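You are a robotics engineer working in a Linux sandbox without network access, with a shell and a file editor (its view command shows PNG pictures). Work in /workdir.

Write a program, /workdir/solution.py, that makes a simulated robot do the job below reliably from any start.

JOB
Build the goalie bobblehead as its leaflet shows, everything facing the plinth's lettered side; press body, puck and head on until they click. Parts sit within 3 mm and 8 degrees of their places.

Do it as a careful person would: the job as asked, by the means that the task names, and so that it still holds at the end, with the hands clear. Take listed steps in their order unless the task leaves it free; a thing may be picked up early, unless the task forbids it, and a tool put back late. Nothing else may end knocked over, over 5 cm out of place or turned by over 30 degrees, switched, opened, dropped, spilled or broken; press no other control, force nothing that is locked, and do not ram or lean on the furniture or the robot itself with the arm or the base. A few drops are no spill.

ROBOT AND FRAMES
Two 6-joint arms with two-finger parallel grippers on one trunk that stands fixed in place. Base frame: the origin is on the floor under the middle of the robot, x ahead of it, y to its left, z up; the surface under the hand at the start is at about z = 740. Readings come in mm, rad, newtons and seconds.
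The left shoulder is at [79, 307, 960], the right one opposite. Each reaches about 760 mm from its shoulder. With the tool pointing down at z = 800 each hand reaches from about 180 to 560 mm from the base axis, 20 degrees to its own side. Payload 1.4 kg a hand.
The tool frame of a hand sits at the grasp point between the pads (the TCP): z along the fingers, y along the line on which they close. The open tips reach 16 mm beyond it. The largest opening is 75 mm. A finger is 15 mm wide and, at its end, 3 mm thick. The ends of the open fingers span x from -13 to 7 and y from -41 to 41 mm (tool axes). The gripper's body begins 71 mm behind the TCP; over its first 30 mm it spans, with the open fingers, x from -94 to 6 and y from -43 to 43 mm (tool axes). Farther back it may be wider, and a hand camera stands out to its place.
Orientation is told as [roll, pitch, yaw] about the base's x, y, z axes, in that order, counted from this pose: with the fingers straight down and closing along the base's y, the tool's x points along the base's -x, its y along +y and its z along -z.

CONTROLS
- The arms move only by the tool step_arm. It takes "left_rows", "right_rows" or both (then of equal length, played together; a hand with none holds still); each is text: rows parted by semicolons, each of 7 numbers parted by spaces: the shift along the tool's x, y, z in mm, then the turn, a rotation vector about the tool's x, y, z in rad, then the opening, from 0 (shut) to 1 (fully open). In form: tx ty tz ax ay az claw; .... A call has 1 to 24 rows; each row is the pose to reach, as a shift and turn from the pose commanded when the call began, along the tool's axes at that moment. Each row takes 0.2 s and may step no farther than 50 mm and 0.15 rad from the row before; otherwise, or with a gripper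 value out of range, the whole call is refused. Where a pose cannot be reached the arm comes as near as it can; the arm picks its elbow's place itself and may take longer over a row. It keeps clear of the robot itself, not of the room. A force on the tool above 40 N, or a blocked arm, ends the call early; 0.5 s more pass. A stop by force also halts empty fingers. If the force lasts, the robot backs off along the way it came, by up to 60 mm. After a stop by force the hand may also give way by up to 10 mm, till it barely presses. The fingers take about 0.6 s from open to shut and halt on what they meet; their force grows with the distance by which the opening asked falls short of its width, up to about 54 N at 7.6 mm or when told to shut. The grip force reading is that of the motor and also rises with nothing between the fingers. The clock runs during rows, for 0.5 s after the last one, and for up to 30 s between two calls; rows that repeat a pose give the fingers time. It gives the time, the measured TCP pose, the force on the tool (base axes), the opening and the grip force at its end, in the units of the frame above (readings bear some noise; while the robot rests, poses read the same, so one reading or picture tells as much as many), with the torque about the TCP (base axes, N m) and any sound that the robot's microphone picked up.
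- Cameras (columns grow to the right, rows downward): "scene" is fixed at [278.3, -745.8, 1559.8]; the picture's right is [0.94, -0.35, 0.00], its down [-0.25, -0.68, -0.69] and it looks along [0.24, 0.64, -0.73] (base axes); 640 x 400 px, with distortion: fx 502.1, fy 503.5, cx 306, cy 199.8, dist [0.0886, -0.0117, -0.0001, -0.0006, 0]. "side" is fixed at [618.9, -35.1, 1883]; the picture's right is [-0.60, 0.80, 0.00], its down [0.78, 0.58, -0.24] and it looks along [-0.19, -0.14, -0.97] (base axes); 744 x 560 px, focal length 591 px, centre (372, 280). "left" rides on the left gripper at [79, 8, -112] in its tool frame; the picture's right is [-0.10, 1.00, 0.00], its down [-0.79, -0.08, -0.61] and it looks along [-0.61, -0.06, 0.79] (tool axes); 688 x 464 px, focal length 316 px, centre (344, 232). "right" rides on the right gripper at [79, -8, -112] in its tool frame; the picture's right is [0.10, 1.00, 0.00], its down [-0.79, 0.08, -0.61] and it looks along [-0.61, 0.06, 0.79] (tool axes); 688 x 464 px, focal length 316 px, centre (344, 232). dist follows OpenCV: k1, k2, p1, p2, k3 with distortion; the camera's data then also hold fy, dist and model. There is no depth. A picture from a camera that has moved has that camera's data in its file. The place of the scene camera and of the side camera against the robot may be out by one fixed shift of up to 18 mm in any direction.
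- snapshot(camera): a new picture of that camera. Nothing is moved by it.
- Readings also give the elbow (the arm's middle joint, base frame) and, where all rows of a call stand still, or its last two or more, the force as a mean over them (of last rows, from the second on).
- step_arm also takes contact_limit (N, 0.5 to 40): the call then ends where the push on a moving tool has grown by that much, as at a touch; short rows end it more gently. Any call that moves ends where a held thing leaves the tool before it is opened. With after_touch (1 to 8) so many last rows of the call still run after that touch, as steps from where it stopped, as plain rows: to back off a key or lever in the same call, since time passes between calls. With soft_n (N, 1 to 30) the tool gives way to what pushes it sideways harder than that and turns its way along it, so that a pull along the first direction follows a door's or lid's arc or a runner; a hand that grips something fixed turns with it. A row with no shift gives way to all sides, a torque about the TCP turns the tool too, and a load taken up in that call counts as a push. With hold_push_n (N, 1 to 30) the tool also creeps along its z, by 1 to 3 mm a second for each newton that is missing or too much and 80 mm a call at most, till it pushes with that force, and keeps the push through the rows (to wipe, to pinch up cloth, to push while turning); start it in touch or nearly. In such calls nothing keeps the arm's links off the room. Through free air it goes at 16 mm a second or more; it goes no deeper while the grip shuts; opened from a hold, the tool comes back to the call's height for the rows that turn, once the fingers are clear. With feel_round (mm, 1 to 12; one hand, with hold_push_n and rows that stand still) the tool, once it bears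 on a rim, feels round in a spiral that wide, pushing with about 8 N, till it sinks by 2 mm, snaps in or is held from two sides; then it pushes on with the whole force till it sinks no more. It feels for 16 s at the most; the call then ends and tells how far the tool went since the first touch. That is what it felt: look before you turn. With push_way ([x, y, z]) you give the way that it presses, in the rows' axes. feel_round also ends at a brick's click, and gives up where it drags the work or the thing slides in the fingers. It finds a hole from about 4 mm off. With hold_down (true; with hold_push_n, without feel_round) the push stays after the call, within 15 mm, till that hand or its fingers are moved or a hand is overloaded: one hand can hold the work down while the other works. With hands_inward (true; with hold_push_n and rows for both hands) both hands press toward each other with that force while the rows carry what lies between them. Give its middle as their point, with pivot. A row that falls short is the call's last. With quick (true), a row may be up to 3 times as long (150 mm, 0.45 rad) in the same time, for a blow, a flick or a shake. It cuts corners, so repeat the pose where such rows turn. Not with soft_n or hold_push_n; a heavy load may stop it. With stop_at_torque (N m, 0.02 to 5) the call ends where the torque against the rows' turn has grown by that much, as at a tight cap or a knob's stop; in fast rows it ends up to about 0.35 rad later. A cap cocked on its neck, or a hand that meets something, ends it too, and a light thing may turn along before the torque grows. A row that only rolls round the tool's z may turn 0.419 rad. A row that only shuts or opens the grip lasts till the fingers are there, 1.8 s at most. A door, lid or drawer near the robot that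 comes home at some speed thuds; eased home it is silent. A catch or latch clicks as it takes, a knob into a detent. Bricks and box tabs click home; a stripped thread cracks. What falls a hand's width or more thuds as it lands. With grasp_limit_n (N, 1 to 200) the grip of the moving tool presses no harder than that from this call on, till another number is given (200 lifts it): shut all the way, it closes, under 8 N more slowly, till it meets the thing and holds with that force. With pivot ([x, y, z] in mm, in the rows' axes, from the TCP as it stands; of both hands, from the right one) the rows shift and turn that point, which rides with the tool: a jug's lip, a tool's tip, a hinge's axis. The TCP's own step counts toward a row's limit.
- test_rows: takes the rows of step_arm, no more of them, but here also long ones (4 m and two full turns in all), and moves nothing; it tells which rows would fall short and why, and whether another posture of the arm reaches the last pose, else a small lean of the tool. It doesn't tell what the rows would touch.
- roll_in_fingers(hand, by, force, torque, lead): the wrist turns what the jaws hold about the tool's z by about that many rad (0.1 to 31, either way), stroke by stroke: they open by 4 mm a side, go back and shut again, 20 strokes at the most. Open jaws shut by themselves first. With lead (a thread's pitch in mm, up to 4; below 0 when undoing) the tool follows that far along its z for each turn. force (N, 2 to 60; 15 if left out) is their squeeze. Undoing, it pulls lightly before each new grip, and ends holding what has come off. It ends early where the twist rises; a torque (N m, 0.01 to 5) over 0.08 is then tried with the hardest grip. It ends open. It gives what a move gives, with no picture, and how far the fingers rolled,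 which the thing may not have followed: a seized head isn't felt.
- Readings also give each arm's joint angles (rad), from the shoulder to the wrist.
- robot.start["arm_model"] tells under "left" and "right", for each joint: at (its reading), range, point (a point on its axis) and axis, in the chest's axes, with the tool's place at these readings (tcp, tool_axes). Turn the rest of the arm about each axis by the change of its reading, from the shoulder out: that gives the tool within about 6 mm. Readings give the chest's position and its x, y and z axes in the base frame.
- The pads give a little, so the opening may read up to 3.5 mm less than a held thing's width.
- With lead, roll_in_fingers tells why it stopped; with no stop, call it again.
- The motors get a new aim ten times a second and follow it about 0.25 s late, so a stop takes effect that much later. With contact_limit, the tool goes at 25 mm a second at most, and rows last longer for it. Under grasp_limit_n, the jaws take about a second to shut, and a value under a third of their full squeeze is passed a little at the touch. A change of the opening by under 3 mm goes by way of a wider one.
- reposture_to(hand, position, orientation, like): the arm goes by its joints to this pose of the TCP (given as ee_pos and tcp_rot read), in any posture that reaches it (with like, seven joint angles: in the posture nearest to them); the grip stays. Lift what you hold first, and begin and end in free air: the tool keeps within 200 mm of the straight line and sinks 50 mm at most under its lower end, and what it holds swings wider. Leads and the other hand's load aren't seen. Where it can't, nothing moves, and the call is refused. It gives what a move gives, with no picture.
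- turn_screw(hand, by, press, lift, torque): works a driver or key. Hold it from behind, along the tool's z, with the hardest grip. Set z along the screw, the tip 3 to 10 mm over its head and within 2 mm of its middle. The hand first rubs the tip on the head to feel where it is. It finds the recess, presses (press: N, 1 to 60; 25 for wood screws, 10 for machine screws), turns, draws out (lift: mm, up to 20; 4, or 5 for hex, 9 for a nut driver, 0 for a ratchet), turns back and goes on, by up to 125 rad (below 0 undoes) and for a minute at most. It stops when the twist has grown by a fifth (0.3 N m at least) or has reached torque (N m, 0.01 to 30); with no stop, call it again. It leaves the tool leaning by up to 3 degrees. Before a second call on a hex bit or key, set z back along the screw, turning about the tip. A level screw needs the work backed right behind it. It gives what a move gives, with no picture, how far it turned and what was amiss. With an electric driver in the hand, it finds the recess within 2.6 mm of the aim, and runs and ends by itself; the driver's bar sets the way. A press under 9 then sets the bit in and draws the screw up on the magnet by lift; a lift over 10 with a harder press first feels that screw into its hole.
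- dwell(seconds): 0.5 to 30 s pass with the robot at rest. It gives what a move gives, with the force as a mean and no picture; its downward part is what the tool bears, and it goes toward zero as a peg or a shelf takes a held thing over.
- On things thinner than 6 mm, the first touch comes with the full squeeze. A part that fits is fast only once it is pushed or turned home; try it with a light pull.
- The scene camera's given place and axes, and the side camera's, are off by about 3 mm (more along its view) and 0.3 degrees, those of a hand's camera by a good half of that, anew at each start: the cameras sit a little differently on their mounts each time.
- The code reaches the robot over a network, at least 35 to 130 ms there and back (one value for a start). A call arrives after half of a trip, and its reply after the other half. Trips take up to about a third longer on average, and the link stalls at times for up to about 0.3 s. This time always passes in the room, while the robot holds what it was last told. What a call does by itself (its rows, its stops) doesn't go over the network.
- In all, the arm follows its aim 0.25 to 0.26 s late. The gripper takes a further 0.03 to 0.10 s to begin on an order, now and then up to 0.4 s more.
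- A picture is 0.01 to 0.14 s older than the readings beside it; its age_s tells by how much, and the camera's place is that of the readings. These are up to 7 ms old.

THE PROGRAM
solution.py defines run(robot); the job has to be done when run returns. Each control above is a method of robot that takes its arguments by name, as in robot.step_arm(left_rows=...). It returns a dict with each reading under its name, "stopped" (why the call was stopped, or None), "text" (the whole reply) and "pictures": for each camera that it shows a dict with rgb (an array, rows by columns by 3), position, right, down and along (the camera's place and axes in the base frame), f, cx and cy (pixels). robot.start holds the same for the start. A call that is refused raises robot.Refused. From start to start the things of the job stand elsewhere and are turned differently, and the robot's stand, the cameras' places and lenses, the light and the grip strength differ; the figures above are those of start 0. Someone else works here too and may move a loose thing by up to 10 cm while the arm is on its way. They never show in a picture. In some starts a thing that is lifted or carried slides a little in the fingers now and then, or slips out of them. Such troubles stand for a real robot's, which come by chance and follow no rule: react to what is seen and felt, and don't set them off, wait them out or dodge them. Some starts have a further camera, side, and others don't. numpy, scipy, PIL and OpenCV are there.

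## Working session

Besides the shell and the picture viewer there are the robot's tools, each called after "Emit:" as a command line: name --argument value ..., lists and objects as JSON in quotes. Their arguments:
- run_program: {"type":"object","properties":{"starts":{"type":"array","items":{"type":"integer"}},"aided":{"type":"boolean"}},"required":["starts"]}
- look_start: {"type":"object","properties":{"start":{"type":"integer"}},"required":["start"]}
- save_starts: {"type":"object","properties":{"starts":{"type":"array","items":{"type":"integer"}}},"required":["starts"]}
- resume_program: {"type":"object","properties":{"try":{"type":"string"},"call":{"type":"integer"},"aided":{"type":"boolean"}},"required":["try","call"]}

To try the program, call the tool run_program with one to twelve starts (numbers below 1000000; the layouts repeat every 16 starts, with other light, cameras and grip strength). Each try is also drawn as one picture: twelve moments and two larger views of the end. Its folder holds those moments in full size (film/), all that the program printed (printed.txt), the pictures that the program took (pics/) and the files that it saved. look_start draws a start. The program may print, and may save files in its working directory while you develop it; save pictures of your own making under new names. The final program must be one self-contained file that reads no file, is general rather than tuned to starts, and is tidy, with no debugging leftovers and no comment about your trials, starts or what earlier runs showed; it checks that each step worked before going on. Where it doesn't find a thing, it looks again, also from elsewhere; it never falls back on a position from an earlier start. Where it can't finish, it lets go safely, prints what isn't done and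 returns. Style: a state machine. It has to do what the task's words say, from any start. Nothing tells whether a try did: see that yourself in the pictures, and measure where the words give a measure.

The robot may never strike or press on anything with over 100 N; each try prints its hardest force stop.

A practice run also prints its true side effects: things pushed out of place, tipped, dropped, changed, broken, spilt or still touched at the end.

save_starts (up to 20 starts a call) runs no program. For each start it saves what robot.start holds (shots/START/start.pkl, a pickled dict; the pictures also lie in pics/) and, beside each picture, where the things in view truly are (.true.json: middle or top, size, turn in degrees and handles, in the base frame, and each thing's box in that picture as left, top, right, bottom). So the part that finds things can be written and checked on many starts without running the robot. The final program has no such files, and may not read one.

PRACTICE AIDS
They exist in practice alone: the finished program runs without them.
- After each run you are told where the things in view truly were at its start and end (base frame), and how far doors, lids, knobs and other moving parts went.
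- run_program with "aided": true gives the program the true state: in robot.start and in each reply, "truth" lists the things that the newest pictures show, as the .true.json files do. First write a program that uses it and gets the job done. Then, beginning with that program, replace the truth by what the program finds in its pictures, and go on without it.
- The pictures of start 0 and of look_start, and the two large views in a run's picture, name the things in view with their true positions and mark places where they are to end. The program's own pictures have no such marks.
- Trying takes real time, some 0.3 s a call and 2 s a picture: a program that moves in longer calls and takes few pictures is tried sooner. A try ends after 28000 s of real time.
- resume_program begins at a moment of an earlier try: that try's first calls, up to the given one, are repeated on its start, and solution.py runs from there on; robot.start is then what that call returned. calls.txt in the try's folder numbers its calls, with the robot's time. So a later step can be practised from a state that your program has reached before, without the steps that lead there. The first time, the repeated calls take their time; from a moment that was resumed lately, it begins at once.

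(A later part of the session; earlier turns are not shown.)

```bash
cd /workdir && cat src/f_belief.py src/g_arm.py
```

```text
# ---------------------------------------------------------------- what is believed to be where

SIDES = {'left': 1, 'right': -1}
FREE = 1e4


def doubt(across, up, tilt, yaw):
    return np.array([across, across, up, tilt, tilt, yaw])


class Belief:
    """A Kalman filter over a tree of frames: foot, arm, hand and camera of each side, and the things.

    A frame's six unknowns are a small motion in its own axes; an arm's are the errors of its joints.
    The hand's frame holds what those errors do not explain, which fades as the arm moves on.
    """
    JOINT_DOUBT = np.array([0.02, 0.015, 0.015, 0.03, 0.035, 0.035])
    HAND_DOUBT = doubt(1.0, 1.0, 0.005, 0.005)

    def __init__(self, arms):
        names = [side + end for side in SIDES for end in (' foot', ' arm', '', ' camera')] + list(SHAPES)
        self.block = {name: slice(6 * i, 6 * i + 6) for i, name in enumerate(names)}
        self.P, self.total = np.zeros((6 * len(names),) * 2), np.zeros(6 * len(names))
        self.joints, self.errors, self.parent, self.local, self.axes = {}, {}, {}, {}, {}
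        for side, sign in SIDES.items():
            mount = shift(79.2, 7.8 * sign, -112.3) @ turn('z', np.pi / 2 + 0.0972 * sign) @ turn('x', -0.6592)
            self.put(side + ' foot', 'world', arms[side].foot @ turn('y', -0.012), doubt(4, 1.5, 0.012, 0))
            self.put(side + ' arm', side + ' foot', np.eye(4), self.JOINT_DOUBT)
            self.put(side, side + ' arm', np.eye(4), self.HAND_DOUBT)
            self.put(side + ' camera', side, mount, doubt(1.3, 2.2, 0.004, 0.004))
            self.joints[side], self.errors[side] = arms[side].q, np.array([0, 0.005, 0.003, 0.02, 0, 0])
            self.bend(side)

    def bend(self, side):
        q = self.joints[side] + self.errors[side]
        self.local[side + ' arm'], self.axes[side + ' arm'] = LINKAGE.forward(q), LINKAGE.jacobian(q)

    def locate(self, name):
        """A frame's pose in the world, and how it moves in its own axes with each unknown."""
        if name == 'world':
            return np.eye(4), np.zeros((6, len(self.P)))
        T, above = self.locate(self.parent[name])
        motion = adjoint(inv(self.local[name])) @ above
        motion[:, self.block[name]] = self.axes.get(name, np.eye(6))
        return T @ self.local[name], motion

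    def between(self, base, name):
        (A, a), (B, b) = self.locate(base), self.locate(name)
        return inv(A) @ B, b - adjoint(inv(B) @ A) @ a

    def pose(self, name, base='world'):
        return self.between(base, name)[0]

    def spread(self, name, base):
        motion = self.between(base, name)[1]
        return motion @ self.P @ motion.T

    def scene(self, base, names):
        return [(SHAPES[name], self.pose(name, base)) for name in names]

    def things(self):
        return [name for name in SHAPES if name in self.parent]

    def root(self, name):
        return self.root(self.parent[name]) if self.parent[name] in SHAPES else name

    def family(self, name):
        """A thing and all that sits on it."""
        return [name] + [member for other in self.things() if self.parent[other] == name for member in self.family(other)]

    def posture(self, side, hand):
        """The joint readings at which a hand truly has these poses."""
        q = LINKAGE.inverse(inv(self.local[side + ' foot']) @ hand @ inv(self.local[side]))
        return q - self.errors[side] - LINKAGE.sag(q)

    def spheres(self, side, q, hand):
        centres, radii = LINKAGE.spheres(q + self.errors[side] + LINKAGE.sag(q), hand)
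        return apply(self.local[side + ' foot'], centres), radii

    def loosen(self, name, sigma, frame=np.eye(4)):
        """Adds doubt to a frame's pose, told about another frame whose pose in its axes is given."""
        spread = adjoint(frame) * sigma
        spread[5] *= name != 'puck'    # it is round
        self.P[self.block[name], self.block[name]] += spread @ spread.T

    def put(self, name, parent, T, sigma):
        self.parent[name], self.local[name] = parent, T
        self.P[self.block[name]] = self.P[:, self.block[name]] = 0
        self.loosen(name, sigma)

    def jolt(self, name, across, yaw):
        """Adds doubt to where a loose thing is; one that does not stand on the table may also be propped up."""
        T = self.pose(name)
        propped = not standing(T)
        self.loosen(name, doubt(across, 3 * propped, 0.6 * min(yaw, 0.3) * propped, yaw), inv(T) @ shift(*self.middle(name)))

    def with_loose(self, name, T, across, yaw):
        other = self.moved()
        other.put(name, 'world', T, 0)
        other.jolt(name, across, yaw)
        return other

    def forget(self, name):
        self.parent.pop(name, None)

    def middle(self, name):
        return apply(self.pose(name), MARKS[name])

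    def attach(self, name, parent):
        change = np.eye(len(self.P))
        self.local[name], change[self.block[name]] = self.between(parent, name)
        self.parent[name], self.P = parent, change @ self.P @ change.T

    def arm_moved(self, side, joints):
        keep = np.exp(-np.abs(joints - self.joints[side]).sum() / 1.5 - 0.01)
        self.joints[side], self.local[side] = joints, twist(keep * untwist(self.local[side]))
        self.P[self.block[side]] *= keep
        self.P[:, self.block[side]] *= keep
        self.loosen(side, self.HAND_DOUBT * np.sqrt(1 - keep ** 2))
        self.bend(side)

    def moved(self, x=0.0, P=None):
        """A copy, with the unknowns changed by x."""
        other, x = copy.copy(self), x + np.zeros(len(self.P))
        other.P, other.total = (self.P if P is None else P).copy(), self.total + x
        other.parent, other.joints, other.axes = dict(self.parent), dict(self.joints), {}
        other.errors = {side: q + x[self.block[side + ' arm']] for side, q in self.errors.items()}
        other.local = {name: T @ twist(x[self.block[name]]) for name, T in self.local.items()}
        for side in SIDES:
            other.bend(side)
        return other

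    def weigh(self, A, weight, miss):
        """The most likely unknowns x and their covariance, given that A x should come to miss."""
        P = np.linalg.solve(np.eye(len(self.P)) + self.P @ (A.T * weight) @ A, self.P)
        return P @ (A.T * weight) @ miss, (P + P.T) / 2

    def told(self, name, base, T, sigma, frame=np.eye(4)):
        """The belief after learning a frame's pose against another, to sigma along the axes of `frame`."""
        now, A = self.between(base, name)
        into = adjoint(inv(frame))
        return self.moved(*self.weigh(into @ A, 1 / np.square(sigma), into @ untwist(inv(now) @ T)))

    def fitted(self, view, camera, outlines, guess, sigmas):
        """The belief after laying outlines on a picture's edges, and the share of them that lies on one."""
        x, P, share = guess.total - self.total, self.P, 0.0
        for sigma in sigmas:
            trial, rows = self.moved(x), []
            for name, edges in outlines(trial).items():
                if len(edges.uv) > 8:
                    T, motion = trial.between(camera, name)
                    miss, merit = match(view, edges, sigma)
                    A = pixel_jacobian(view, T, edges.points, edges.normal) @ motion
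                    rows.append((A, miss + A @ x, merit * 70 / max(len(miss), 40), merit))
            if not rows:
                break
            A, miss, weight, merit = map(np.concatenate, zip(*rows))
            for _ in range(4):
                x, P = self.weigh(A, weight / (1 + ((miss - A @ x) / (0.5 * sigma)) ** 2), miss)
            share = np.mean((np.abs(miss - A @ x) < 0.8) & (merit > 0.1))
        return self.moved(x, P), share


# ---------------------------------------------------------------- driving an arm

class Arm:
    """Drives one arm. Its joints are soft and stick, so a command leads each moving joint by its lag."""
    LAG = np.array([0.007, 0.024, 0.013, 0.018, 0.015, 0.015])
    PLAY = np.array([3.3, 1.6, 0.2, 0.5, 1.1, 1.4]) / 1000
    YIELD = np.array([13, 13.2, 13.3, 72, 82, 62]) / 1e6    # rad for each N mm

    def __init__(self, robot, side):
        model, chest = robot.start['arm_model'][side], np.array(robot.start['chest position'], float)
        self.robot, self.side, self.opening = robot, side, WIDEST
        self.foot = shift(*(chest + np.array(model['point'][0]) * [1, 1, 0]))
        self.command = LINKAGE.inverse(inv(self.foot) @ pose(chest + model['tcp'], np.transpose(model['tool_axes'])))
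        self.q, self.play, self.lag = self.command, np.zeros(6), np.array([-self.LAG, self.LAG])
        self.snaps, self.pops, self.listener, self.pair = 0, 0, lambda: None, [self]
        self.read(robot.start)

    def read(self, reply):
        roll, pitch, yaw = reply[self.side + '_tcp_rot']
        tool = shift(*reply[self.side + '_ee_pos']) @ turn('z', yaw) @ turn('y', pitch) @ turn('x', roll) @ FINGERS_DOWN
        before, self.q = self.q, LINKAGE.inverse(inv(self.foot) @ tool)
        self.reply, self.width = reply, reply[self.side + '_width']
        far = np.abs(self.q - before) > 0.03
        self.play = np.where(far, self.q - self.command, self.play + before - self.q).clip(-self.PLAY, self.PLAY)
        self.listener()

    @property
    def joints(self):
        """The readings, less the gears' play and with the give under the hand's weight."""
        return self.q + self.play + LINKAGE.sag(self.q)

    def send(self, commands, **options):
        """Plays joint commands, one to a row; a step that is too long for a row is split."""
        path = [self.command]
        for q in commands:
            step = untwist(inv(LINKAGE.forward(path[-1])) @ LINKAGE.forward(q))
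            rows = int(max(np.linalg.norm(step[:3]) / 42, np.linalg.norm(step[3:]) / 0.13)) + 1
            path += list(np.linspace(path[-1], q, rows + 1)[1:])
        for i in range(1, len(path), 24):
            steps = inv(LINKAGE.forward(self.command)) @ LINKAGE.forward(path[i:i + 24])
            rows = ';'.join(' '.join(f'{v:.5f}' for v in (*untwist(T), self.opening / WIDEST)) for T in steps)
            reply = self.robot.step_arm(**{self.side + '_rows': rows}, **options)
            self.command = path[i:i + 24][-1]
            self.snaps += reply['text'].count('snap')
            self.pops += reply['text'].count('pop')
            self.read(reply)
            if reply['stopped']:
                for arm in self.pair:
                    arm.regain(reply)
                raise Trouble(f'the {self.side} arm was stopped: {reply["stopped"]}')

    def regain(self, reply):
        """After a stop the commanded poses of both arms are unknown; this sets one to where it stands."""
        self.read(reply)
        self.command = self.q
        position, orientation = (self.reply[self.side + key] for key in ('_ee_pos', '_tcp_rot'))
        with contextlib.suppress(self.robot.Refused):
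            self.read(self.robot.reposture_to(hand=self.side, position=position, orientation=orientation))

    def drive(self, rows, lead, slack=13):
        """Passes through postures, a row each, and learns the lags from where the joints come to rest."""
        commands, start = [], self.q
        for a, b in zip([start, *rows], rows):
            lead = np.clip(lead + 10 * (b - a), *self.lag)
            commands.append(b + lead)
        self.send(commands + commands[-1:] * 2)
        short = rows[-1] - self.q
        gap = (LINKAGE.forward(rows[-1]) - LINKAGE.forward(self.q))[:3, 3]
        if np.linalg.norm(gap - UP * np.clip(gap[2], 0, 18)) > slack:    # a load may pull the hand down
            self.relax()
            raise Trouble(f'the {self.side} hand is held up')
        stuck = np.abs(self.q - start) < 0.0004
        for lag, sign in zip(self.lag, (-1, 1)):
            lag += np.where(lead == lag, 0.6 * short + 0.002 * sign * stuck, 0).clip(-0.02, 0.02)
            lag[:] = sign * np.clip(sign * lag, 0.1 * self.LAG, 2.2 * self.LAG)

    def follow(self, way, pace):
        """Goes along a line of postures, easing in and out, at up to `pace` mm a row."""
        way = np.array([self.q, *way])
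        T = LINKAGE.forward(way)
        turns = Rotation.from_matrix((inv(T[:-1]) @ T[1:])[:, :3, :3]).magnitude()
        gone = np.r_[0, np.cumsum(np.maximum(np.linalg.norm(np.diff(T[:, :3, 3], axis=0), axis=1), 300 * turns))]
        t = np.linspace(0, 1, int(1.7 * gone[-1] / pace) + 3)[1:]
        t = gone[-1] * (t - 0.7 * np.sin(2 * np.pi * t) / (2 * np.pi))
        rows = np.transpose([np.interp(t, gone, q) for q in way.T])
        self.drive(rows, np.clip(self.command - self.q, *self.lag) / 2, 9 + pace / 2)

    def nudge(self, step):
        """Turns some joints a little; the others are unloaded, so that their friction holds them."""
        self.drive([self.q + step], np.select([step < 0, step > 0], list(self.lag), self.lag.mean(0)))

    def relax(self):
        neutral = self.q + self.lag.mean(0)
        self.send([(self.command + neutral) / 2, neutral, neutral])

    def fingers(self, opening):
        if opening != self.opening:
            self.opening = opening
            self.send([self.q + self.lag.mean(0)] * 4)
```

```bash
cd /workdir && cat src/h_room.py src/i_plan.py
```

```text
# ---------------------------------------------------------------- keeping clear of things

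PARK = {side: np.array([0.6 * sign, -0.35, 1.9, 1.2, 0, 0]) for side, sign in SIDES.items()}
OTHER = {'left': 'right', 'right': 'left'}
STAND = Shape(box(GREY, (0, 0, 860), (152, 425, 32)) + rod(GREY, (-30, 0, 890), (-30, 0, 1600), 40))


def front_edge(belief, views):
    """A frame on the table's near edge, with y toward the parts: the first strong line before them."""
    plinth, angles = belief.pose('plinth'), np.linspace(-0.22, 0.22, 23)
    nearest = min(belief.pose(name, 'plinth')[1, 3] for name in belief.things())
    offsets = np.arange(min(nearest, -100) - 70, -520, -5.0)
    lines = apply(plinth @ turn('z', angles)[:, None] @ shift(y=offsets), shift(x=np.arange(-400, 401, 16))[:, :3, 3])
    score = np.zeros((len(angles), len(offsets) - 4))
    for view, camera in views:
        uv = view.project(apply(inv(camera), lines))
        rgb, seen = np.array([sample(view.rgb, each) for each in uv]), view.shows(uv)
        seen = seen[:, :-4] & seen[:, 4:]
        step = np.log((rgb[:, :-4] + 3) / (rgb[:, 4:] + 3)).clip(-0.4, 0.4) * seen[..., None]
        straight = np.linalg.norm((step[:, :, 1:] * step[:, :, :-1]).clip(0).sum(2), axis=-1)
        score += ndimage.maximum_filter(straight * (np.abs(step.sum(2)) / (np.abs(step).sum(2) + 1e-6)).max(-1) ** 4, (3, 5))
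    first = np.argmax(score.max(0) > 0.4 * score.max())
    return plinth @ turn('z', angles[score[:, first:first + 8].max(1).argmax()]) @ shift(y=offsets[first + 2])


class Ground:
    """Where the table was seen bare. What hides it elsewhere is taken for an obstacle.

    Among the parts and near the robot such an obstacle is taken to be low; farther off it may be
    the leaflet, so there it rises steeply from its edge.
    """
    CELL, CORNER, CELLS = 10.0, np.array([0.0, -1000.0, TABLE]), (110, 200, 50)

    def __init__(self, belief, views):
        self.cells = self.CORNER + self.CELL * np.moveaxis(np.indices((*self.CELLS[:2], 1))[..., 0], 0, -1)
        bare, self.edge = np.zeros(self.CELLS[:2], bool), front_edge(belief, views)
        for view, camera in views:
            uv = view.project(apply(inv(camera), self.cells))
            bare |= view.shows(uv) & (sample(blur(view.odds[..., -1], 1.2), uv) > 0.5)
        bare = ndimage.binary_erosion(ndimage.binary_closing(bare))
        scene = belief.scene('world', belief.things())
        for shape, T in scene:
            bare |= shape.distance(apply(inv(T), self.cells)) < 45 + 0.5 * shape.high[2]
        corners = np.vstack([apply(T, shape.corners) for shape, T in scene])[:, :2]
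        ring = 300 * turn('z', np.arange(16) * np.pi / 8)[:, :2, 0]
        near = np.vstack([corners] + [belief.pose(side + ' foot')[:2, 3] + ring for side in SIDES])
        self.inside = Delaunay(near).find_simplex(self.cells[..., :2]) >= 0
        slope = 2.7 * self.CELL * ndimage.distance_transform_edt(~bare & ~self.inside)
        self.height = np.where(bare, -1, np.where(self.inside, 55, np.clip(slope, 55, 280)))
        self.height[self.cells[..., 0] < 170] = -1
        self.free = self.CELL * ndimage.distance_transform_edt(self.CELL * np.arange(self.CELLS[2]) > self.height[..., None])

    def distance(self, points):
        cells = np.moveaxis((points - self.CORNER) / self.CELL, -1, 0)
        return ndimage.map_coordinates(self.free, cells, order=1, mode='nearest')

    def spots(self, scene):
        """Places on the table with room around them to set a part down."""
        spots = self.cells[::4, ::4][self.inside[::4, ::4]]
        room = np.min([self.distance(spots)] + [shape.distance(apply(inv(T), spots)) for shape, T in scene], axis=0)
        return spots[(room > 62) & (spots[:, 0] > 280) & (apply(inv(self.edge), spots)[:, 1] > 80)]


def cargo_spheres(shape, T):
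    """Spheres that fill a part's bounding box."""
    counts = np.ceil((shape.high - shape.low) / 16).astype(int)
    cell = (shape.high - shape.low) / counts
    centres = apply(T, shape.low + cell * (np.array(list(np.ndindex(*counts))) + 0.5))
    return np.c_[centres, np.full(len(centres), 0.4 * np.linalg.norm(cell))]


class Room:
    """All that one arm has to keep clear of."""
    LEVERS = np.array([500, 500, 400, 250, 200, 100])

    def __init__(self, belief, ground, side, ignored=(), parked=False):
        self.belief, self.ground, self.side = belief, ground, side
        self.scene = belief.scene('world', [name for name in belief.things() if name not in ignored])
        centres, radii = belief.spheres(OTHER[side], (PARK if parked else belief.joints)[OTHER[side]], hand_spheres(WIDEST))
        self.other = centres[radii > 12], radii[radii > 12] + 20

    def clearance(self, q, hand):
        """The least gap at each posture; parts of the hand count as bigger the farther they are from its tips."""
        hand = hand + np.c_[0 * hand[:, :3], 0.04 * np.linalg.norm(hand[:, :3], axis=1)]
        centres, radii = self.belief.spheres(self.side, q, hand)
        gaps = [centres[..., 2] - TABLE - radii, STAND.distance(centres, radii)]
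        gaps += [shape.distance(apply(inv(T), centres), radii) for shape, T in self.scene]
        if self.ground:
            gaps.append(self.ground.distance(centres) - radii)
        big = centres[:, radii > 12]
        apart = (cdist(big.reshape(-1, 3), self.other[0]) - self.other[1]).min(1).reshape(len(big), -1)
        return np.minimum(np.min(gaps, axis=(0, 2)), (apart - radii[radii > 12]).min(1))

    def sight(self, hands, target):
        """How far the camera's line of sight to a point keeps from the things, for each pose of the hand."""
        eyes = (hands @ self.belief.local[self.side + ' camera'])[..., None, :3, 3]
        line = target + np.linspace(0.2, 0.9, 20)[:, None] * (eyes - target)
        return np.min([shape.distance(apply(inv(T), line)).min(-1) for shape, T in self.scene], axis=0)

    def route(self, start, goal, hand):
        """Postures from start to goal, by way of raised ones where that keeps clearer."""
        ends = self.clearance(np.array([start, goal]), hand)

        def raised(q):
            T = LINKAGE.forward(q)
            inward = -unit(T[:3, 3] * [1, 1, 0])
            Q = LINKAGE.inverse(np.array([shift(*(UP * up + inward * back)) @ T
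                                          for up in (0, 50, 110, 180) for back in (0, 60, 140)][1:]))
            return [q, *Q[LINKAGE.margin(Q) > 0.02], np.r_[q[0], PARK[self.side][1:]]]

        def length(a, b):
            return np.linalg.norm((b - a) * self.LEVERS)

        def cost(a, b, least):
            q = np.linspace(a, b, int(length(a, b) / 18) + 2)
            gap, low = self.clearance(q, hand), np.clip(1 - (apply(LINKAGE.forward(q), hand[:, :3])[..., 2].min(1) + foot) / 150, 0, 1)
            return length(a, b) * np.mean(1 + np.maximum(0, 35 - gap) ** 2 / 60 + 8 * low) + 1e5 * max(0, least - gap.min())

        least, foot = np.minimum(ends - 2, 8), self.belief.pose(self.side + ' foot')[2, 3] - TABLE
        firsts = [(cost(start, a, least[0]), a) for a in raised(start)]
        lasts = [(cost(b, goal, least[1]), b) for b in raised(goal)]
        best, way = 2e4, None
        for (first, a), (last, b) in sorted(itertools.product(firsts, lasts),
                                            key=lambda pair: pair[0][0] + pair[1][0] + length(pair[0][1], pair[1][1])):
            if first + last + length(a, b) >= best:
                break
            total = first + last + cost(a, b, least.min())
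            if total < best:
                best, way = total, [*np.linspace(start, a, 8)[1:], *np.linspace(a, b, 16)[1:], *np.linspace(b, goal, 8)[1:]]
        if way is None:
            raise Trouble(f'the {self.side} arm finds no clear way')
        return way


# ---------------------------------------------------------------- choosing grips

# A hold: the point between the pads, the lean of the closing line, the sides to come from, the spot of
# the pads that meets the point, the width there, the opening before and after, and its drawback.
Hold = namedtuple('Hold', 'centre lean spins pad width opening cost')
Grip = namedtuple('Grip', 'hand width opening way gate cost')
Leg = namedtuple('Leg', 'part side grip start seat cost swept')
PITCHES = (0.1, 0.25, 0.4, 0.55, 0.7, 0.85, 1.0, 1.1, 1.2, 1.28, 1.35, 1.42)
HOLDS = {
    'backdrop': [Hold((0, 0, z), 0, (0, np.pi), (-2, 0, 3), 72, WIDEST, cost) for z, cost in ((50, 0), (65, 0.5), (80, 1.5))]
    + [Hold((0, 0, 84), 0, (0,), (2, 0, 11), 72, WIDEST, 4)],
    'body': [Hold((0, -2, 66), 0, (0, np.pi), (-2, 0, 6), 58.6, WIDEST, 0),
             Hold((0, 0, 81), 0, (0, np.pi), (-2, 0, 6), 52, WIDEST, 3),
             Hold((0, 0, 72), 0, (np.pi / 2, -np.pi / 2), (0, 0, 10), 27, 60, 3)],
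    'stick': [Hold((-15 - (z - 12) * np.tan(SHAFT_LEAN), 0, z), -SHAFT_LEAN, (0, np.pi), (0, 0, 10), width, 26, cost)
              for z, width, cost in ((34, 9.8, 0), (54, 6, 0.5), (72, 6, 1.5))],
    'puck': [Hold((0, 0, 7), 0, (0,), (3.5, 0, 13.5), 18, 32, 0)],
    'head': [Hold((0, 1, 43), 0, [spin], (-2, 0, 4), 47 + 6 * np.sin(spin) ** 2, WIDEST, 0) for spin in ROUND]}


@functools.lru_cache(None)
def grips(name):
    """The grips on a part. Each comes in along `way`; its fingers are clear of the part `gate` mm before."""
    shape, found = SHAPES[name], []
    for hold in HOLDS[name]:
        for spin, pitch in itertools.product(hold.spins, PITCHES):
            facing = shift(*hold.centre) @ turn('y', hold.lean) @ turn('z', np.pi / 2 + spin)
            hand = facing @ turn('y', -pitch) @ FINGERS_DOWN @ shift(*-np.array(hold.pad))
            way = facing[:3, 0] if name == 'backdrop' else hand[:3, 2]
            spheres = hand_spheres(hold.opening)
            centres, radii = apply(hand, spheres[:, :3]), spheres[:, 3]
            passing = centres - np.arange(0, 90, 4.0)[:, None, None] * way
            gap = shape.distance(passing, radii).min(1)
            shut = hand_spheres(hold.width)
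            if gap.min() > min(4, (hold.opening - hold.width) / 2 - 0.6) and shape.distance(apply(hand, shut[:, :3]), shut[:, 3]).min() > -3.5:
                gate = 4.0 * np.flatnonzero(gap < (hold.opening - hold.width) / 2 + 3).max(initial=3) + 6
                found.append(Grip(hand, hold.width, hold.opening, way, gate, hold.cost + 6 * (pitch - 0.45) ** 2))
    return found


def backed(grip, distance):
    return shift(*(-distance * grip.way)) @ grip.hand


def strain(q):
    """How much worse than an easy one each posture is; infinite where it is out of reach."""
    margin = LINKAGE.margin(q)
    return np.where(margin > 0.07, 30 * np.maximum(0, 0.35 - margin) ** 2 + 0.5 * q[..., 4] ** 2
                    + 2 * np.maximum(0, 1.2 - q[..., 2]) ** 2, np.inf)


def plan_leg(belief, ground, name, ignored=(), vacate=None):
    """The first leg of the cheapest way to a part's seat; between legs the part stands on the table.

    With `vacate`, spheres that another way sweeps, the first leg ends on the table and clear of them.
    """
    seat, spins = SEATS[name], turn('z', ROUND if name == 'puck' else ROUND[:1])
    starts, goals = belief.pose(name) @ spins, belief.pose('plinth') @ seat.pose @ spins
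    if seat.base != 'plinth':
        goals = goals @ SEATS[seat.base].pose
    rooms = {side: Room(belief, ground, side, [name, *ignored], parked=True) for side in SIDES}
    spots = ground.spots(rooms['left'].scene)[:0 if name in IN_REST else None]
    if vacate is not None:
        low = vacate[vacate[:, 2] - vacate[:, 3] < TABLE + SHAPES[name].high[2] + 25]
        spots = spots[(cdist(spots[:, :2], low[:, :2]) - low[:, 3]).min(1, initial=99) > 55]
    poses = np.concatenate([starts, goals, stand(spots[:, :1], spots[:, 1:2], heading(goals[0]) + ROUND[::2]).reshape(-1, 4, 4)])
    ends = np.arange(len(starts), len(starts) + len(goals))
    options = list(itertools.product(SIDES, grips(name)))
    cost = np.transpose([grip.cost / 2 + strain(belief.posture(side, poses @ grip.hand)) for side, grip in options])
    cost[ends] *= 2
    postures = {}
    for _ in range(2000):
        total, path = cheapest(cost, len(starts), ends, vacate is None)
        if total == np.inf:
            break
        if all(pair in postures for pair in path):
            (start, k), (end, _) = path[:2]
            swept = [belief.spheres(options[k][0], postures[i, k], hand_spheres(options[k][1].opening)) for i, k in path]
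            swept = np.vstack([np.c_[centres.reshape(-1, 3), np.tile(radii, len(centres))] for centres, radii in swept])
            goal = seat._replace(pose=seat.pose @ spins[end - ends[0]]) if end in ends else Seat('world', poses[end], 0, False)
            return Leg(name, *options[k], poses[start], goal, total, swept)
        for i, k in set(path) - set(postures):
            side, grip = options[k]
            hands = [poses[i] @ backed(grip, d) for d in np.linspace(0, grip.gate + 25, 4)]
            q = postures[i, k] = belief.posture(side, np.array(hands + [shift(z=z) @ hands[0] for z in (15, 35)]))
            gap = rooms[side].clearance(q, hand_spheres(grip.opening)).min()
            sight = rooms[side].sight(hands[0], poses[i][:3, 3] + 12 * UP)
            cost[i, k] += max(0, 14 - gap) ** 2 / 25 + max(0, 4 - gap) ** 2 + 5 * np.clip(8 - sight, 0, 8)
            if gap < 0 or LINKAGE.margin(q).min() < 0.04:
                cost[i, k] = np.inf
    return None


def cheapest(cost, starts, ends, direct):
    """The best chain of up to three legs in a table of costs (poses by grips), as pairs of pose and grip."""
    poses, options = (np.arange(n) for n in cost.shape)
    reached, trail, best = np.where(poses < starts, 0, np.inf), [], (np.inf, [])
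    for legs in range(3):
        origin = (reached[:, None] + cost).argmin(0)
        held = reached[origin] + cost[origin, options] + 12
        if held.min() >= best[0]:
            break
        choice = (held + cost).argmin(1)
        reached = held[choice] + cost[poses, choice]
        trail.append((origin, choice))
        end, path = ends[reached[ends].argmin()], []
        total = reached[end] if legs or direct else np.inf
        for origin, choice in trail[::-1]:
            path = [(origin[choice[end]], choice[end]), (end, choice[end])] + path
            end = path[0][0]
        best = min(best, (total, path))
        reached[:ends[-1] + 1] = np.inf
    return best


def in_the_way(belief, ground, leg, name, movable):
    """The movable part that spoils the way of another, if any, and the room that this way needs."""
    ideal = plan_leg(belief, ground, name, movable) if movable else None
    if not ideal or (leg and leg.cost < ideal.cost + 4):
        return None, None
    gaps = [shape.distance(apply(inv(T), ideal.swept[:, :3]), ideal.swept[:, 3]).min() for shape, T in belief.scene('world', movable)]
    return movable[np.argmin(gaps)], ideal.swept
```

```bash
cd /workdir && cat src/j_sight.py src/k_skills.py
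```

```text
# ---------------------------------------------------------------- finding things

# A first sieve: circles (height, radius) about a thing's middle and the paints that should show on them.
BARE = -1
PROBES = {'plinth': [(16, 8, [GLOSS]), (14, 26, [GLOSS]), (9, 78, [BARE])],
          'rest': [(45, 14, [PURPLE]), (87, 2, [GREEN]), (40, 75, [BARE])],
          'body': [(76, 7, [PURPLE, WHITE]), (80, 12, [PURPLE, GREEN]), (28, 8, [WHITE, GREEN, GREY]), (40, 52, [BARE])],
          'head': [(48, 10, [PURPLE]), (32, 18, [PURPLE, WHITE]), (32, 52, [BARE])],
          'puck': [(5, 3, [BLACK]), (5, 17, [BARE]), (5, 26, [BARE])]}
FALLEN_PROBES = {'backdrop': [(3, 8, [PURPLE, GREY]), (3, 18, [PURPLE, GREY]), (3, 68, [BARE])],
                 'body': [(20, 9, [PURPLE]), (18, 18, [PURPLE, GREEN, BLACK]), (10, 75, [BARE])],
                 'stick': [(3, 3, [BLACK]), (3, 30, [BARE])],
                 'head': [(26, 8, [PURPLE, WHITE]), (26, 18, [PURPLE, WHITE]), (26, 52, [BARE])],
                 'puck': [(8, 3, [BLACK]), (8, 20, [BARE]), (8, 28, [BARE])]}
Sight = namedtuple('Sight', 'side joints view')
Finding = namedtuple('Finding', 'score belief')


def as_at(belief, sight):
    """The belief with the arm where it was for this picture."""
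    belief = belief.moved()
    belief.arm_moved(sight.side, sight.joints)
    return belief


def sieve(view, camera, probes, odds_of_place):
    """The likeliest places on the table for a thing, by the colours in a picture: (promise, x, y)."""
    cells = np.stack(np.meshgrid(np.arange(120, 860, 5.0), np.arange(-800, 650, 5.0), TABLE), -1)[:, :, 0]
    promise = odds_of_place(cells[..., :2])
    for height, radius, paints in probes:
        centre = apply(inv(camera), cells + height * UP)
        odds = blur(view.odds[..., paints].sum(-1).clip(0, 1) * view.clear, 0.7)
        reach = radius * view.f / centre[..., 2:].clip(50)
        circle = [sample(odds, view.project(centre) + reach * way) for way in turn('z', ROUND[::2])[:, :2, 0]]
        promise = promise * np.mean(circle, axis=0) * view.shows(view.project(centre))
    peaks = (promise == ndimage.maximum_filter(promise, 13)) & (promise > 0.02)
    return sorted(zip(promise[peaks], *cells[peaks][:, :2].T), reverse=True)[:3]


def seek(belief, view, camera, name, rounds=2):
    """Searches for a thing with all that sits on it. Returns how well it shows, and the belief so guided."""
    family = belief.family(name)
    others = belief.scene(camera, [other for other in belief.things() if other not in family])
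    for _ in range(rounds):
        group = belief.scene(camera, family)
        score, T = Finder(view, group, belief.spread(name, camera), others).search(group)
        belief = belief.told(name, camera, T, doubt(2, 2, 0.03, 0.03))
    return score, belief


def fit(prior, guess, view, camera, name):
    """Fits a thing with all that sits on it. Returns how well it then shows, and the belief."""
    shown = prior.family(name)
    everything = shown + [other for other in prior.things() if other not in shown]

    def outlines(trial):
        scene = trial.scene(camera, everything)
        edges = {member: outline(view, scene, i) for i, member in enumerate(shown)}
        if 'backdrop' in edges:
            edges['backdrop'] = with_net(view, scene, shown.index('backdrop'), edges['backdrop'])
        return edges

    fitted, share = prior.fitted(view, camera, outlines, guess, (2.5, 2, 1.5, 1, 1))
    before, after = (sum(len(edges.uv) for edges in outlines(each).values()) for each in (prior, fitted))
    return Finding((seek(fitted, view, camera, name, 1)[0] + share) / 2 * min(1, 1.3 * after / (before + 1)), fitted)


def best(findings):
    return max(findings, key=lambda finding: finding.score)


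def find_again(belief, view, camera, name, trust=0.04):
    """Fits a thing where it is expected, and also as if it had been shifted or had slid.

    The second fit is taken only if it scores better by more than `trust`.
    """
    parent, jolted, pivot = belief.parent[name], belief.moved(), np.eye(4)
    if parent == 'world':
        jolted.jolt(name, 12, 0.2)
    elif parent in SIDES:
        pivot = inv(belief.local[name])
        jolted.loosen(name, [0.7, 0.5, 0.7, 0.04, 0.12, 0.04], pivot)
        jolted.loosen(name, doubt(1, 6, 0, 0), inv(belief.pose(name)) @ shift(*belief.middle(name)))
    else:
        jolted.loosen(name, doubt(1, 2, 0.08, 0.03))
    steady = fit(belief, seek(belief, view, camera, name)[1], view, camera, name)
    guess, findings = seek(jolted, view, camera, name)[1], [steady._replace(score=steady.score + trust)]
    for lean in (0, -0.07, 0.07, -0.14, 0.14) if name == 'backdrop' else (0,):
        change = np.zeros(len(belief.P))
        change[belief.block[name]] = adjoint(shift(*pivot[:3, 3]))[:, 3] * lean
        findings.append(fit(jolted, guess.moved(change), view, camera, name))
    return steady if best(findings) is findings[0] else best(findings)


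def recognise(belief, view, camera, name, poses):
    """Tries a loose thing at each of these poses, roughly, and returns the best finding."""
    trials = [seek(belief.with_loose(name, T, 15, 0.2), view, camera, name, 1) for T in poses]
    findings = []
    for (_, guess), T in sorted(zip(trials, poses), key=lambda pair: -pair[0][0])[:3 + len(poses) // 20]:
        prior = belief.with_loose(name, shift(*(guess.pose(name) - T)[:2, 3]) @ T, 30, 0.3)
        guess = prior.told(name, camera, guess.pose(name, camera), doubt(3, 3, 0.1, 0.1))
        findings.append(fit(prior, seek(guess, view, camera, name, 2)[1], view, camera, name))
    return best(findings)


def poses_at(name, x, y, fallen):
    """The poses of a thing that stands or lies at a place on the table, facing all ways."""
    lays = [SHAPES[name].lying(down) for down in DOWN[name]] if fallen else [shift(*-MARKS[name][:2])]
    turns = 1 if name == 'puck' and not fallen else 12 if name in ('puck', 'head') and fallen else 16
    return np.concatenate([stand(x, y, np.arange(turns) * 2 * np.pi / turns) @ lay for lay in lays])


def known_poses(belief, name):
    """Where a thing was last seen, and the seats that a part may have dropped into."""
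    seats = [seats[name] for seats in (IN_REST, SEATS) if name in seats and seats[name].base in belief.things()]
    poses = [belief.pose(seat.base) @ seat.pose @ shift(z=0.3 * seat.depth * seat.clicks) for seat in seats]
    if name in belief.things():
        steps = (0,) if name in SEATS else range(-90, 91, 30)
        poses += [shift(x, y) @ belief.pose(name) for x, y in itertools.product(steps, steps)]
    return poses


def search(belief, sights, name, odds_of_place, upset):
    """Findings of a loose thing in these pictures, each with its picture, the likeliest first.

    A part is also tried lying down if things have been upset, or if it is not seen standing.
    """
    beliefs, found = [as_at(belief, sight) for sight in sights], []

    def attempt(i, poses):
        view, camera = sights[i].view, sights[i].side + ' camera'
        poses = [T for T in poses if view.shows(view.project(apply(inv(beliefs[i].pose(camera)) @ T, MARKS[name][None])))]
        if poses:
            score, guess = recognise(beliefs[i], view, camera, name, poses)
            found.append((Finding(score * odds_of_place(guess.middle(name)[:2]) ** 0.3, guess), sights[i]))

    for i in range(len(sights)) if upset else ():
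        attempt(i, known_poses(belief, name))
    for fallen, probes in enumerate((PROBES, FALLEN_PROBES)):
        if name in probes and (upset or max((finding.score for finding, _ in found), default=0) < 0.55):
            leads = [(*lead, i) for i, sight in enumerate(sights)
                     for lead in sieve(sight.view, beliefs[i].pose(sight.side + ' camera'), probes[name], odds_of_place)]
            for _, x, y, i in sorted(leads, reverse=True)[:10 if len(sights) > 1 else 2]:
                poses = poses_at(name, x, y, fallen)
                attempt(i, poses[::7] if len(poses) > 100 and len(sights) > 1 else poses)

    def merit(pair):
        return pair[0].score + 0.03 * len(agreeing(found, pair[0], name))

    return sorted(found, key=merit, reverse=True)


def agreeing(found, finding, name):
    """Those of the findings that show a thing about as well, and in about the same pose, as this one."""
    T = finding.belief.pose(name)
    return [(other, sight) for other, sight in found if other.score > finding.score - 0.15
            and np.linalg.norm(other.belief.middle(name) - finding.belief.middle(name)) < 70
            and np.linalg.norm(untwist(inv(T) @ other.belief.pose(name))[3:]) < 0.35]


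def joined(belief, found, name):
    """The belief after taking in the best finding and those that agree with it, one from each picture."""
    belief = belief.with_loose(name, found[0][0].belief.pose(name), 50, 0.3)
    for finding, sight in {id(pair[1]): pair for pair in agreeing(found, found[0][0], name)[::-1]}.values():
        prior, camera = as_at(belief, sight), sight.side + ' camera'
        guess = prior.told(name, camera, finding.belief.pose(name, camera), doubt(0.3, 0.3, 0.01, 0.01))
        belief = fit(prior, guess, sight.view, camera, name).belief
    return belief


# ---------------------------------------------------------------- moving by sight

SUBSETS = np.array(list(itertools.product((0.0, 1.0), repeat=6)))[1:]
LANDING_NOISE = np.array([3.0, 3.0, 2.5, 5.0, 2.5, 2.5]) / 1000


class Skills:
    """The robot's senses and motions, all by way of one belief."""

    def __init__(self, robot):
        self.robot, self.ground, self.tint = robot, None, dict.fromkeys(SIDES)
        self.arms = {side: Arm(robot, side) for side in SIDES}
        self.belief = Belief(self.arms)
        for arm in self.arms.values():
            arm.listener = lambda arm=arm: self.belief.arm_moved(arm.side, arm.joints)
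            arm.pair = list(self.arms.values())
            arm.listener()

    def held(self, arm):
        return [name for name in self.belief.things() if self.belief.parent[name] == arm.side]

    def calibrate(self, arm):
        """Learns how a camera sits on its hand from the fingers in its picture."""
        camera, view = arm.side + ' camera', View(self.robot.snapshot(camera=arm.side)['pictures'][arm.side])
        self.belief, _ = self.belief.fitted(
            view, camera, lambda trial: {arm.side: finger_outline(view, trial.pose(arm.side, camera), arm.width)},
            self.belief, (9, 8, 6, 4, 3, 2, 1.5, 1, 1))

    def picture(self, arm):
        view = View(self.robot.snapshot(camera=arm.side)['pictures'][arm.side], self.tint[arm.side])
        view.hide_hand(self.belief.local[arm.side + ' camera'], arm.width)
        return view

    def look(self, arm, *names):
        """Updates the belief from a new picture of these things and of what they sit on."""
        view = self.picture(arm)
        for name in dict.fromkeys(each for name in names if name in SHAPES for each in (self.belief.root(name), name)):
            score, belief = find_again(self.belief, view, arm.side + ' camera', name)
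            if score < 0.42:
                raise Trouble(f'the {name} is not seen where it was')
            self.belief = belief
        return view

    def travel(self, arm, goal):
        """Takes an arm to a posture by a way that is clear, with the other arm out of the way."""
        if goal is not PARK[arm.side]:
            self.park(self.arms[OTHER[arm.side]])
        held = self.held(arm)
        hand = np.vstack([hand_spheres(arm.width)] + [cargo_spheres(*thing) for thing in self.belief.scene(arm.side, held)])
        arm.follow(Room(self.belief, self.ground, arm.side, held).route(arm.q, goal, hand), 40)

    def park(self, arm):
        if np.abs(arm.q - PARK[arm.side]).max() > 0.1:
            self.travel(arm, PARK[arm.side])

    def approach(self, name):
        """Brings a free hand's camera near a thing. Returns that arm."""
        middle = apply(self.belief.pose(name), SHAPES[name].middle)
        azimuth, pitch = (a.ravel() for a in np.meshgrid(ROUND, np.arange(0.2, 1.2, 0.15)))
        hands = shift(*middle) @ turn('z', azimuth) @ turn('y', -pitch) @ FINGERS_DOWN @ shift(-10, 0, -125)
        options = []
        for side, arm in self.arms.items():
            q = self.belief.posture(side, hands)
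            gap = Room(self.belief, self.ground, side, self.held(arm), parked=True).clearance(q, hand_spheres(WIDEST))
            free = Room(self.belief, self.ground, side, [name, *self.held(arm)]).sight(hands, middle)
            cost = (strain(q) + 4 * (pitch - 0.6) ** 2 + np.maximum(0, 45 - gap) ** 2 / 60 + np.maximum(0, 25 - free) / 5
                    + 6 * len(self.held(arm)) + (np.abs(arm.q - PARK[side]).max() < 0.1))
            options.append((cost.min(), side, q[cost.argmin()]))
        cost, side, q = min(options)
        if cost > 40:
            raise Trouble(f'no camera gets near the {name}')
        self.travel(self.arms[side], q)
        return self.arms[side]

    def slide(self, arm, hand, pace=12):
        """Takes the hand to a pose along a straight line."""
        start = self.belief.pose(arm.side)
        step = untwist(inv(start) @ hand)
        way = self.belief.posture(arm.side, np.array([start @ twist(t * step) for t in np.linspace(0, 1, 9)]))
        if LINKAGE.margin(way).min() < -0.01:
            raise Trouble(f'the {arm.side} hand cannot reach its goal')
        arm.follow(way[1:] - np.linspace(way[0] - arm.q, 0, 9)[1:], pace)

    def miss(self, arm, point, goal):
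        """The motion, in its own axes, that takes a frame that rides with the hand to its goal."""
        return untwist(inv(self.belief.pose(arm.side) @ point) @ goal)

    def steer(self, arm, point, goal, scale):
        """Nudges such a frame till its scaled miss is under 1, each time by the few joints that promise most.

        Returns whether it was there from the first.
        """
        for nudges in range(12):
            miss = scale @ self.miss(arm, point, goal)
            if np.abs(miss).max() < 1 + 0.07 * nudges:
                break
            J = scale @ adjoint(inv(point)) @ LINKAGE.jacobian(arm.q)
            steps = np.linalg.pinv(J * SUBSETS[:, None]) @ miss * SUBSETS
            left = ((steps @ J.T - miss) ** 2).sum(1) + 0.5 * SUBSETS @ ((J * LANDING_NOISE) ** 2).sum(0).clip(0, 6)
            step = steps[left.argmin()]
            arm.nudge(step + np.where(step != 0, arm.play + np.sign(step) * arm.PLAY, 0))
        return nudges == 0

    def lower(self, arm, point, distance):
        """Lowers a frame that rides with the hand by the shoulder alone, that far or till it rests on something."""
        start, command = self.belief.pose(arm.side) @ point, arm.q + arm.lag.mean(0)
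        lever = -start[2, :3] @ (adjoint(inv(point)) @ LINKAGE.jacobian(arm.q))[:3, 1]
        command[1] = arm.q[1] + arm.lag[1, 1]
        while True:
            left = (self.belief.pose(arm.side) @ point - start)[2, 3] + distance
            if left < 1 or (command[1] - arm.q[1] - arm.lag[1, 1]) * lever > 3.5:
                return
            command[1] += min(left, 8) / lever
            arm.send([command] * 2)

    def press(self, arm, part, goal, force):
        """Draws a held part toward its goal and pushes it down there with about that force."""
        point = self.belief.local[part]
        J = adjoint(inv(point)) @ LINKAGE.jacobian(arm.q)
        step = np.linalg.solve(J, self.miss(arm, point, goal))
        command = arm.q + step + np.clip(3 * step, *arm.lag) - force * J[2] * arm.YIELD
        arm.send([*np.linspace(arm.command, command, 6)[1:], command])
```

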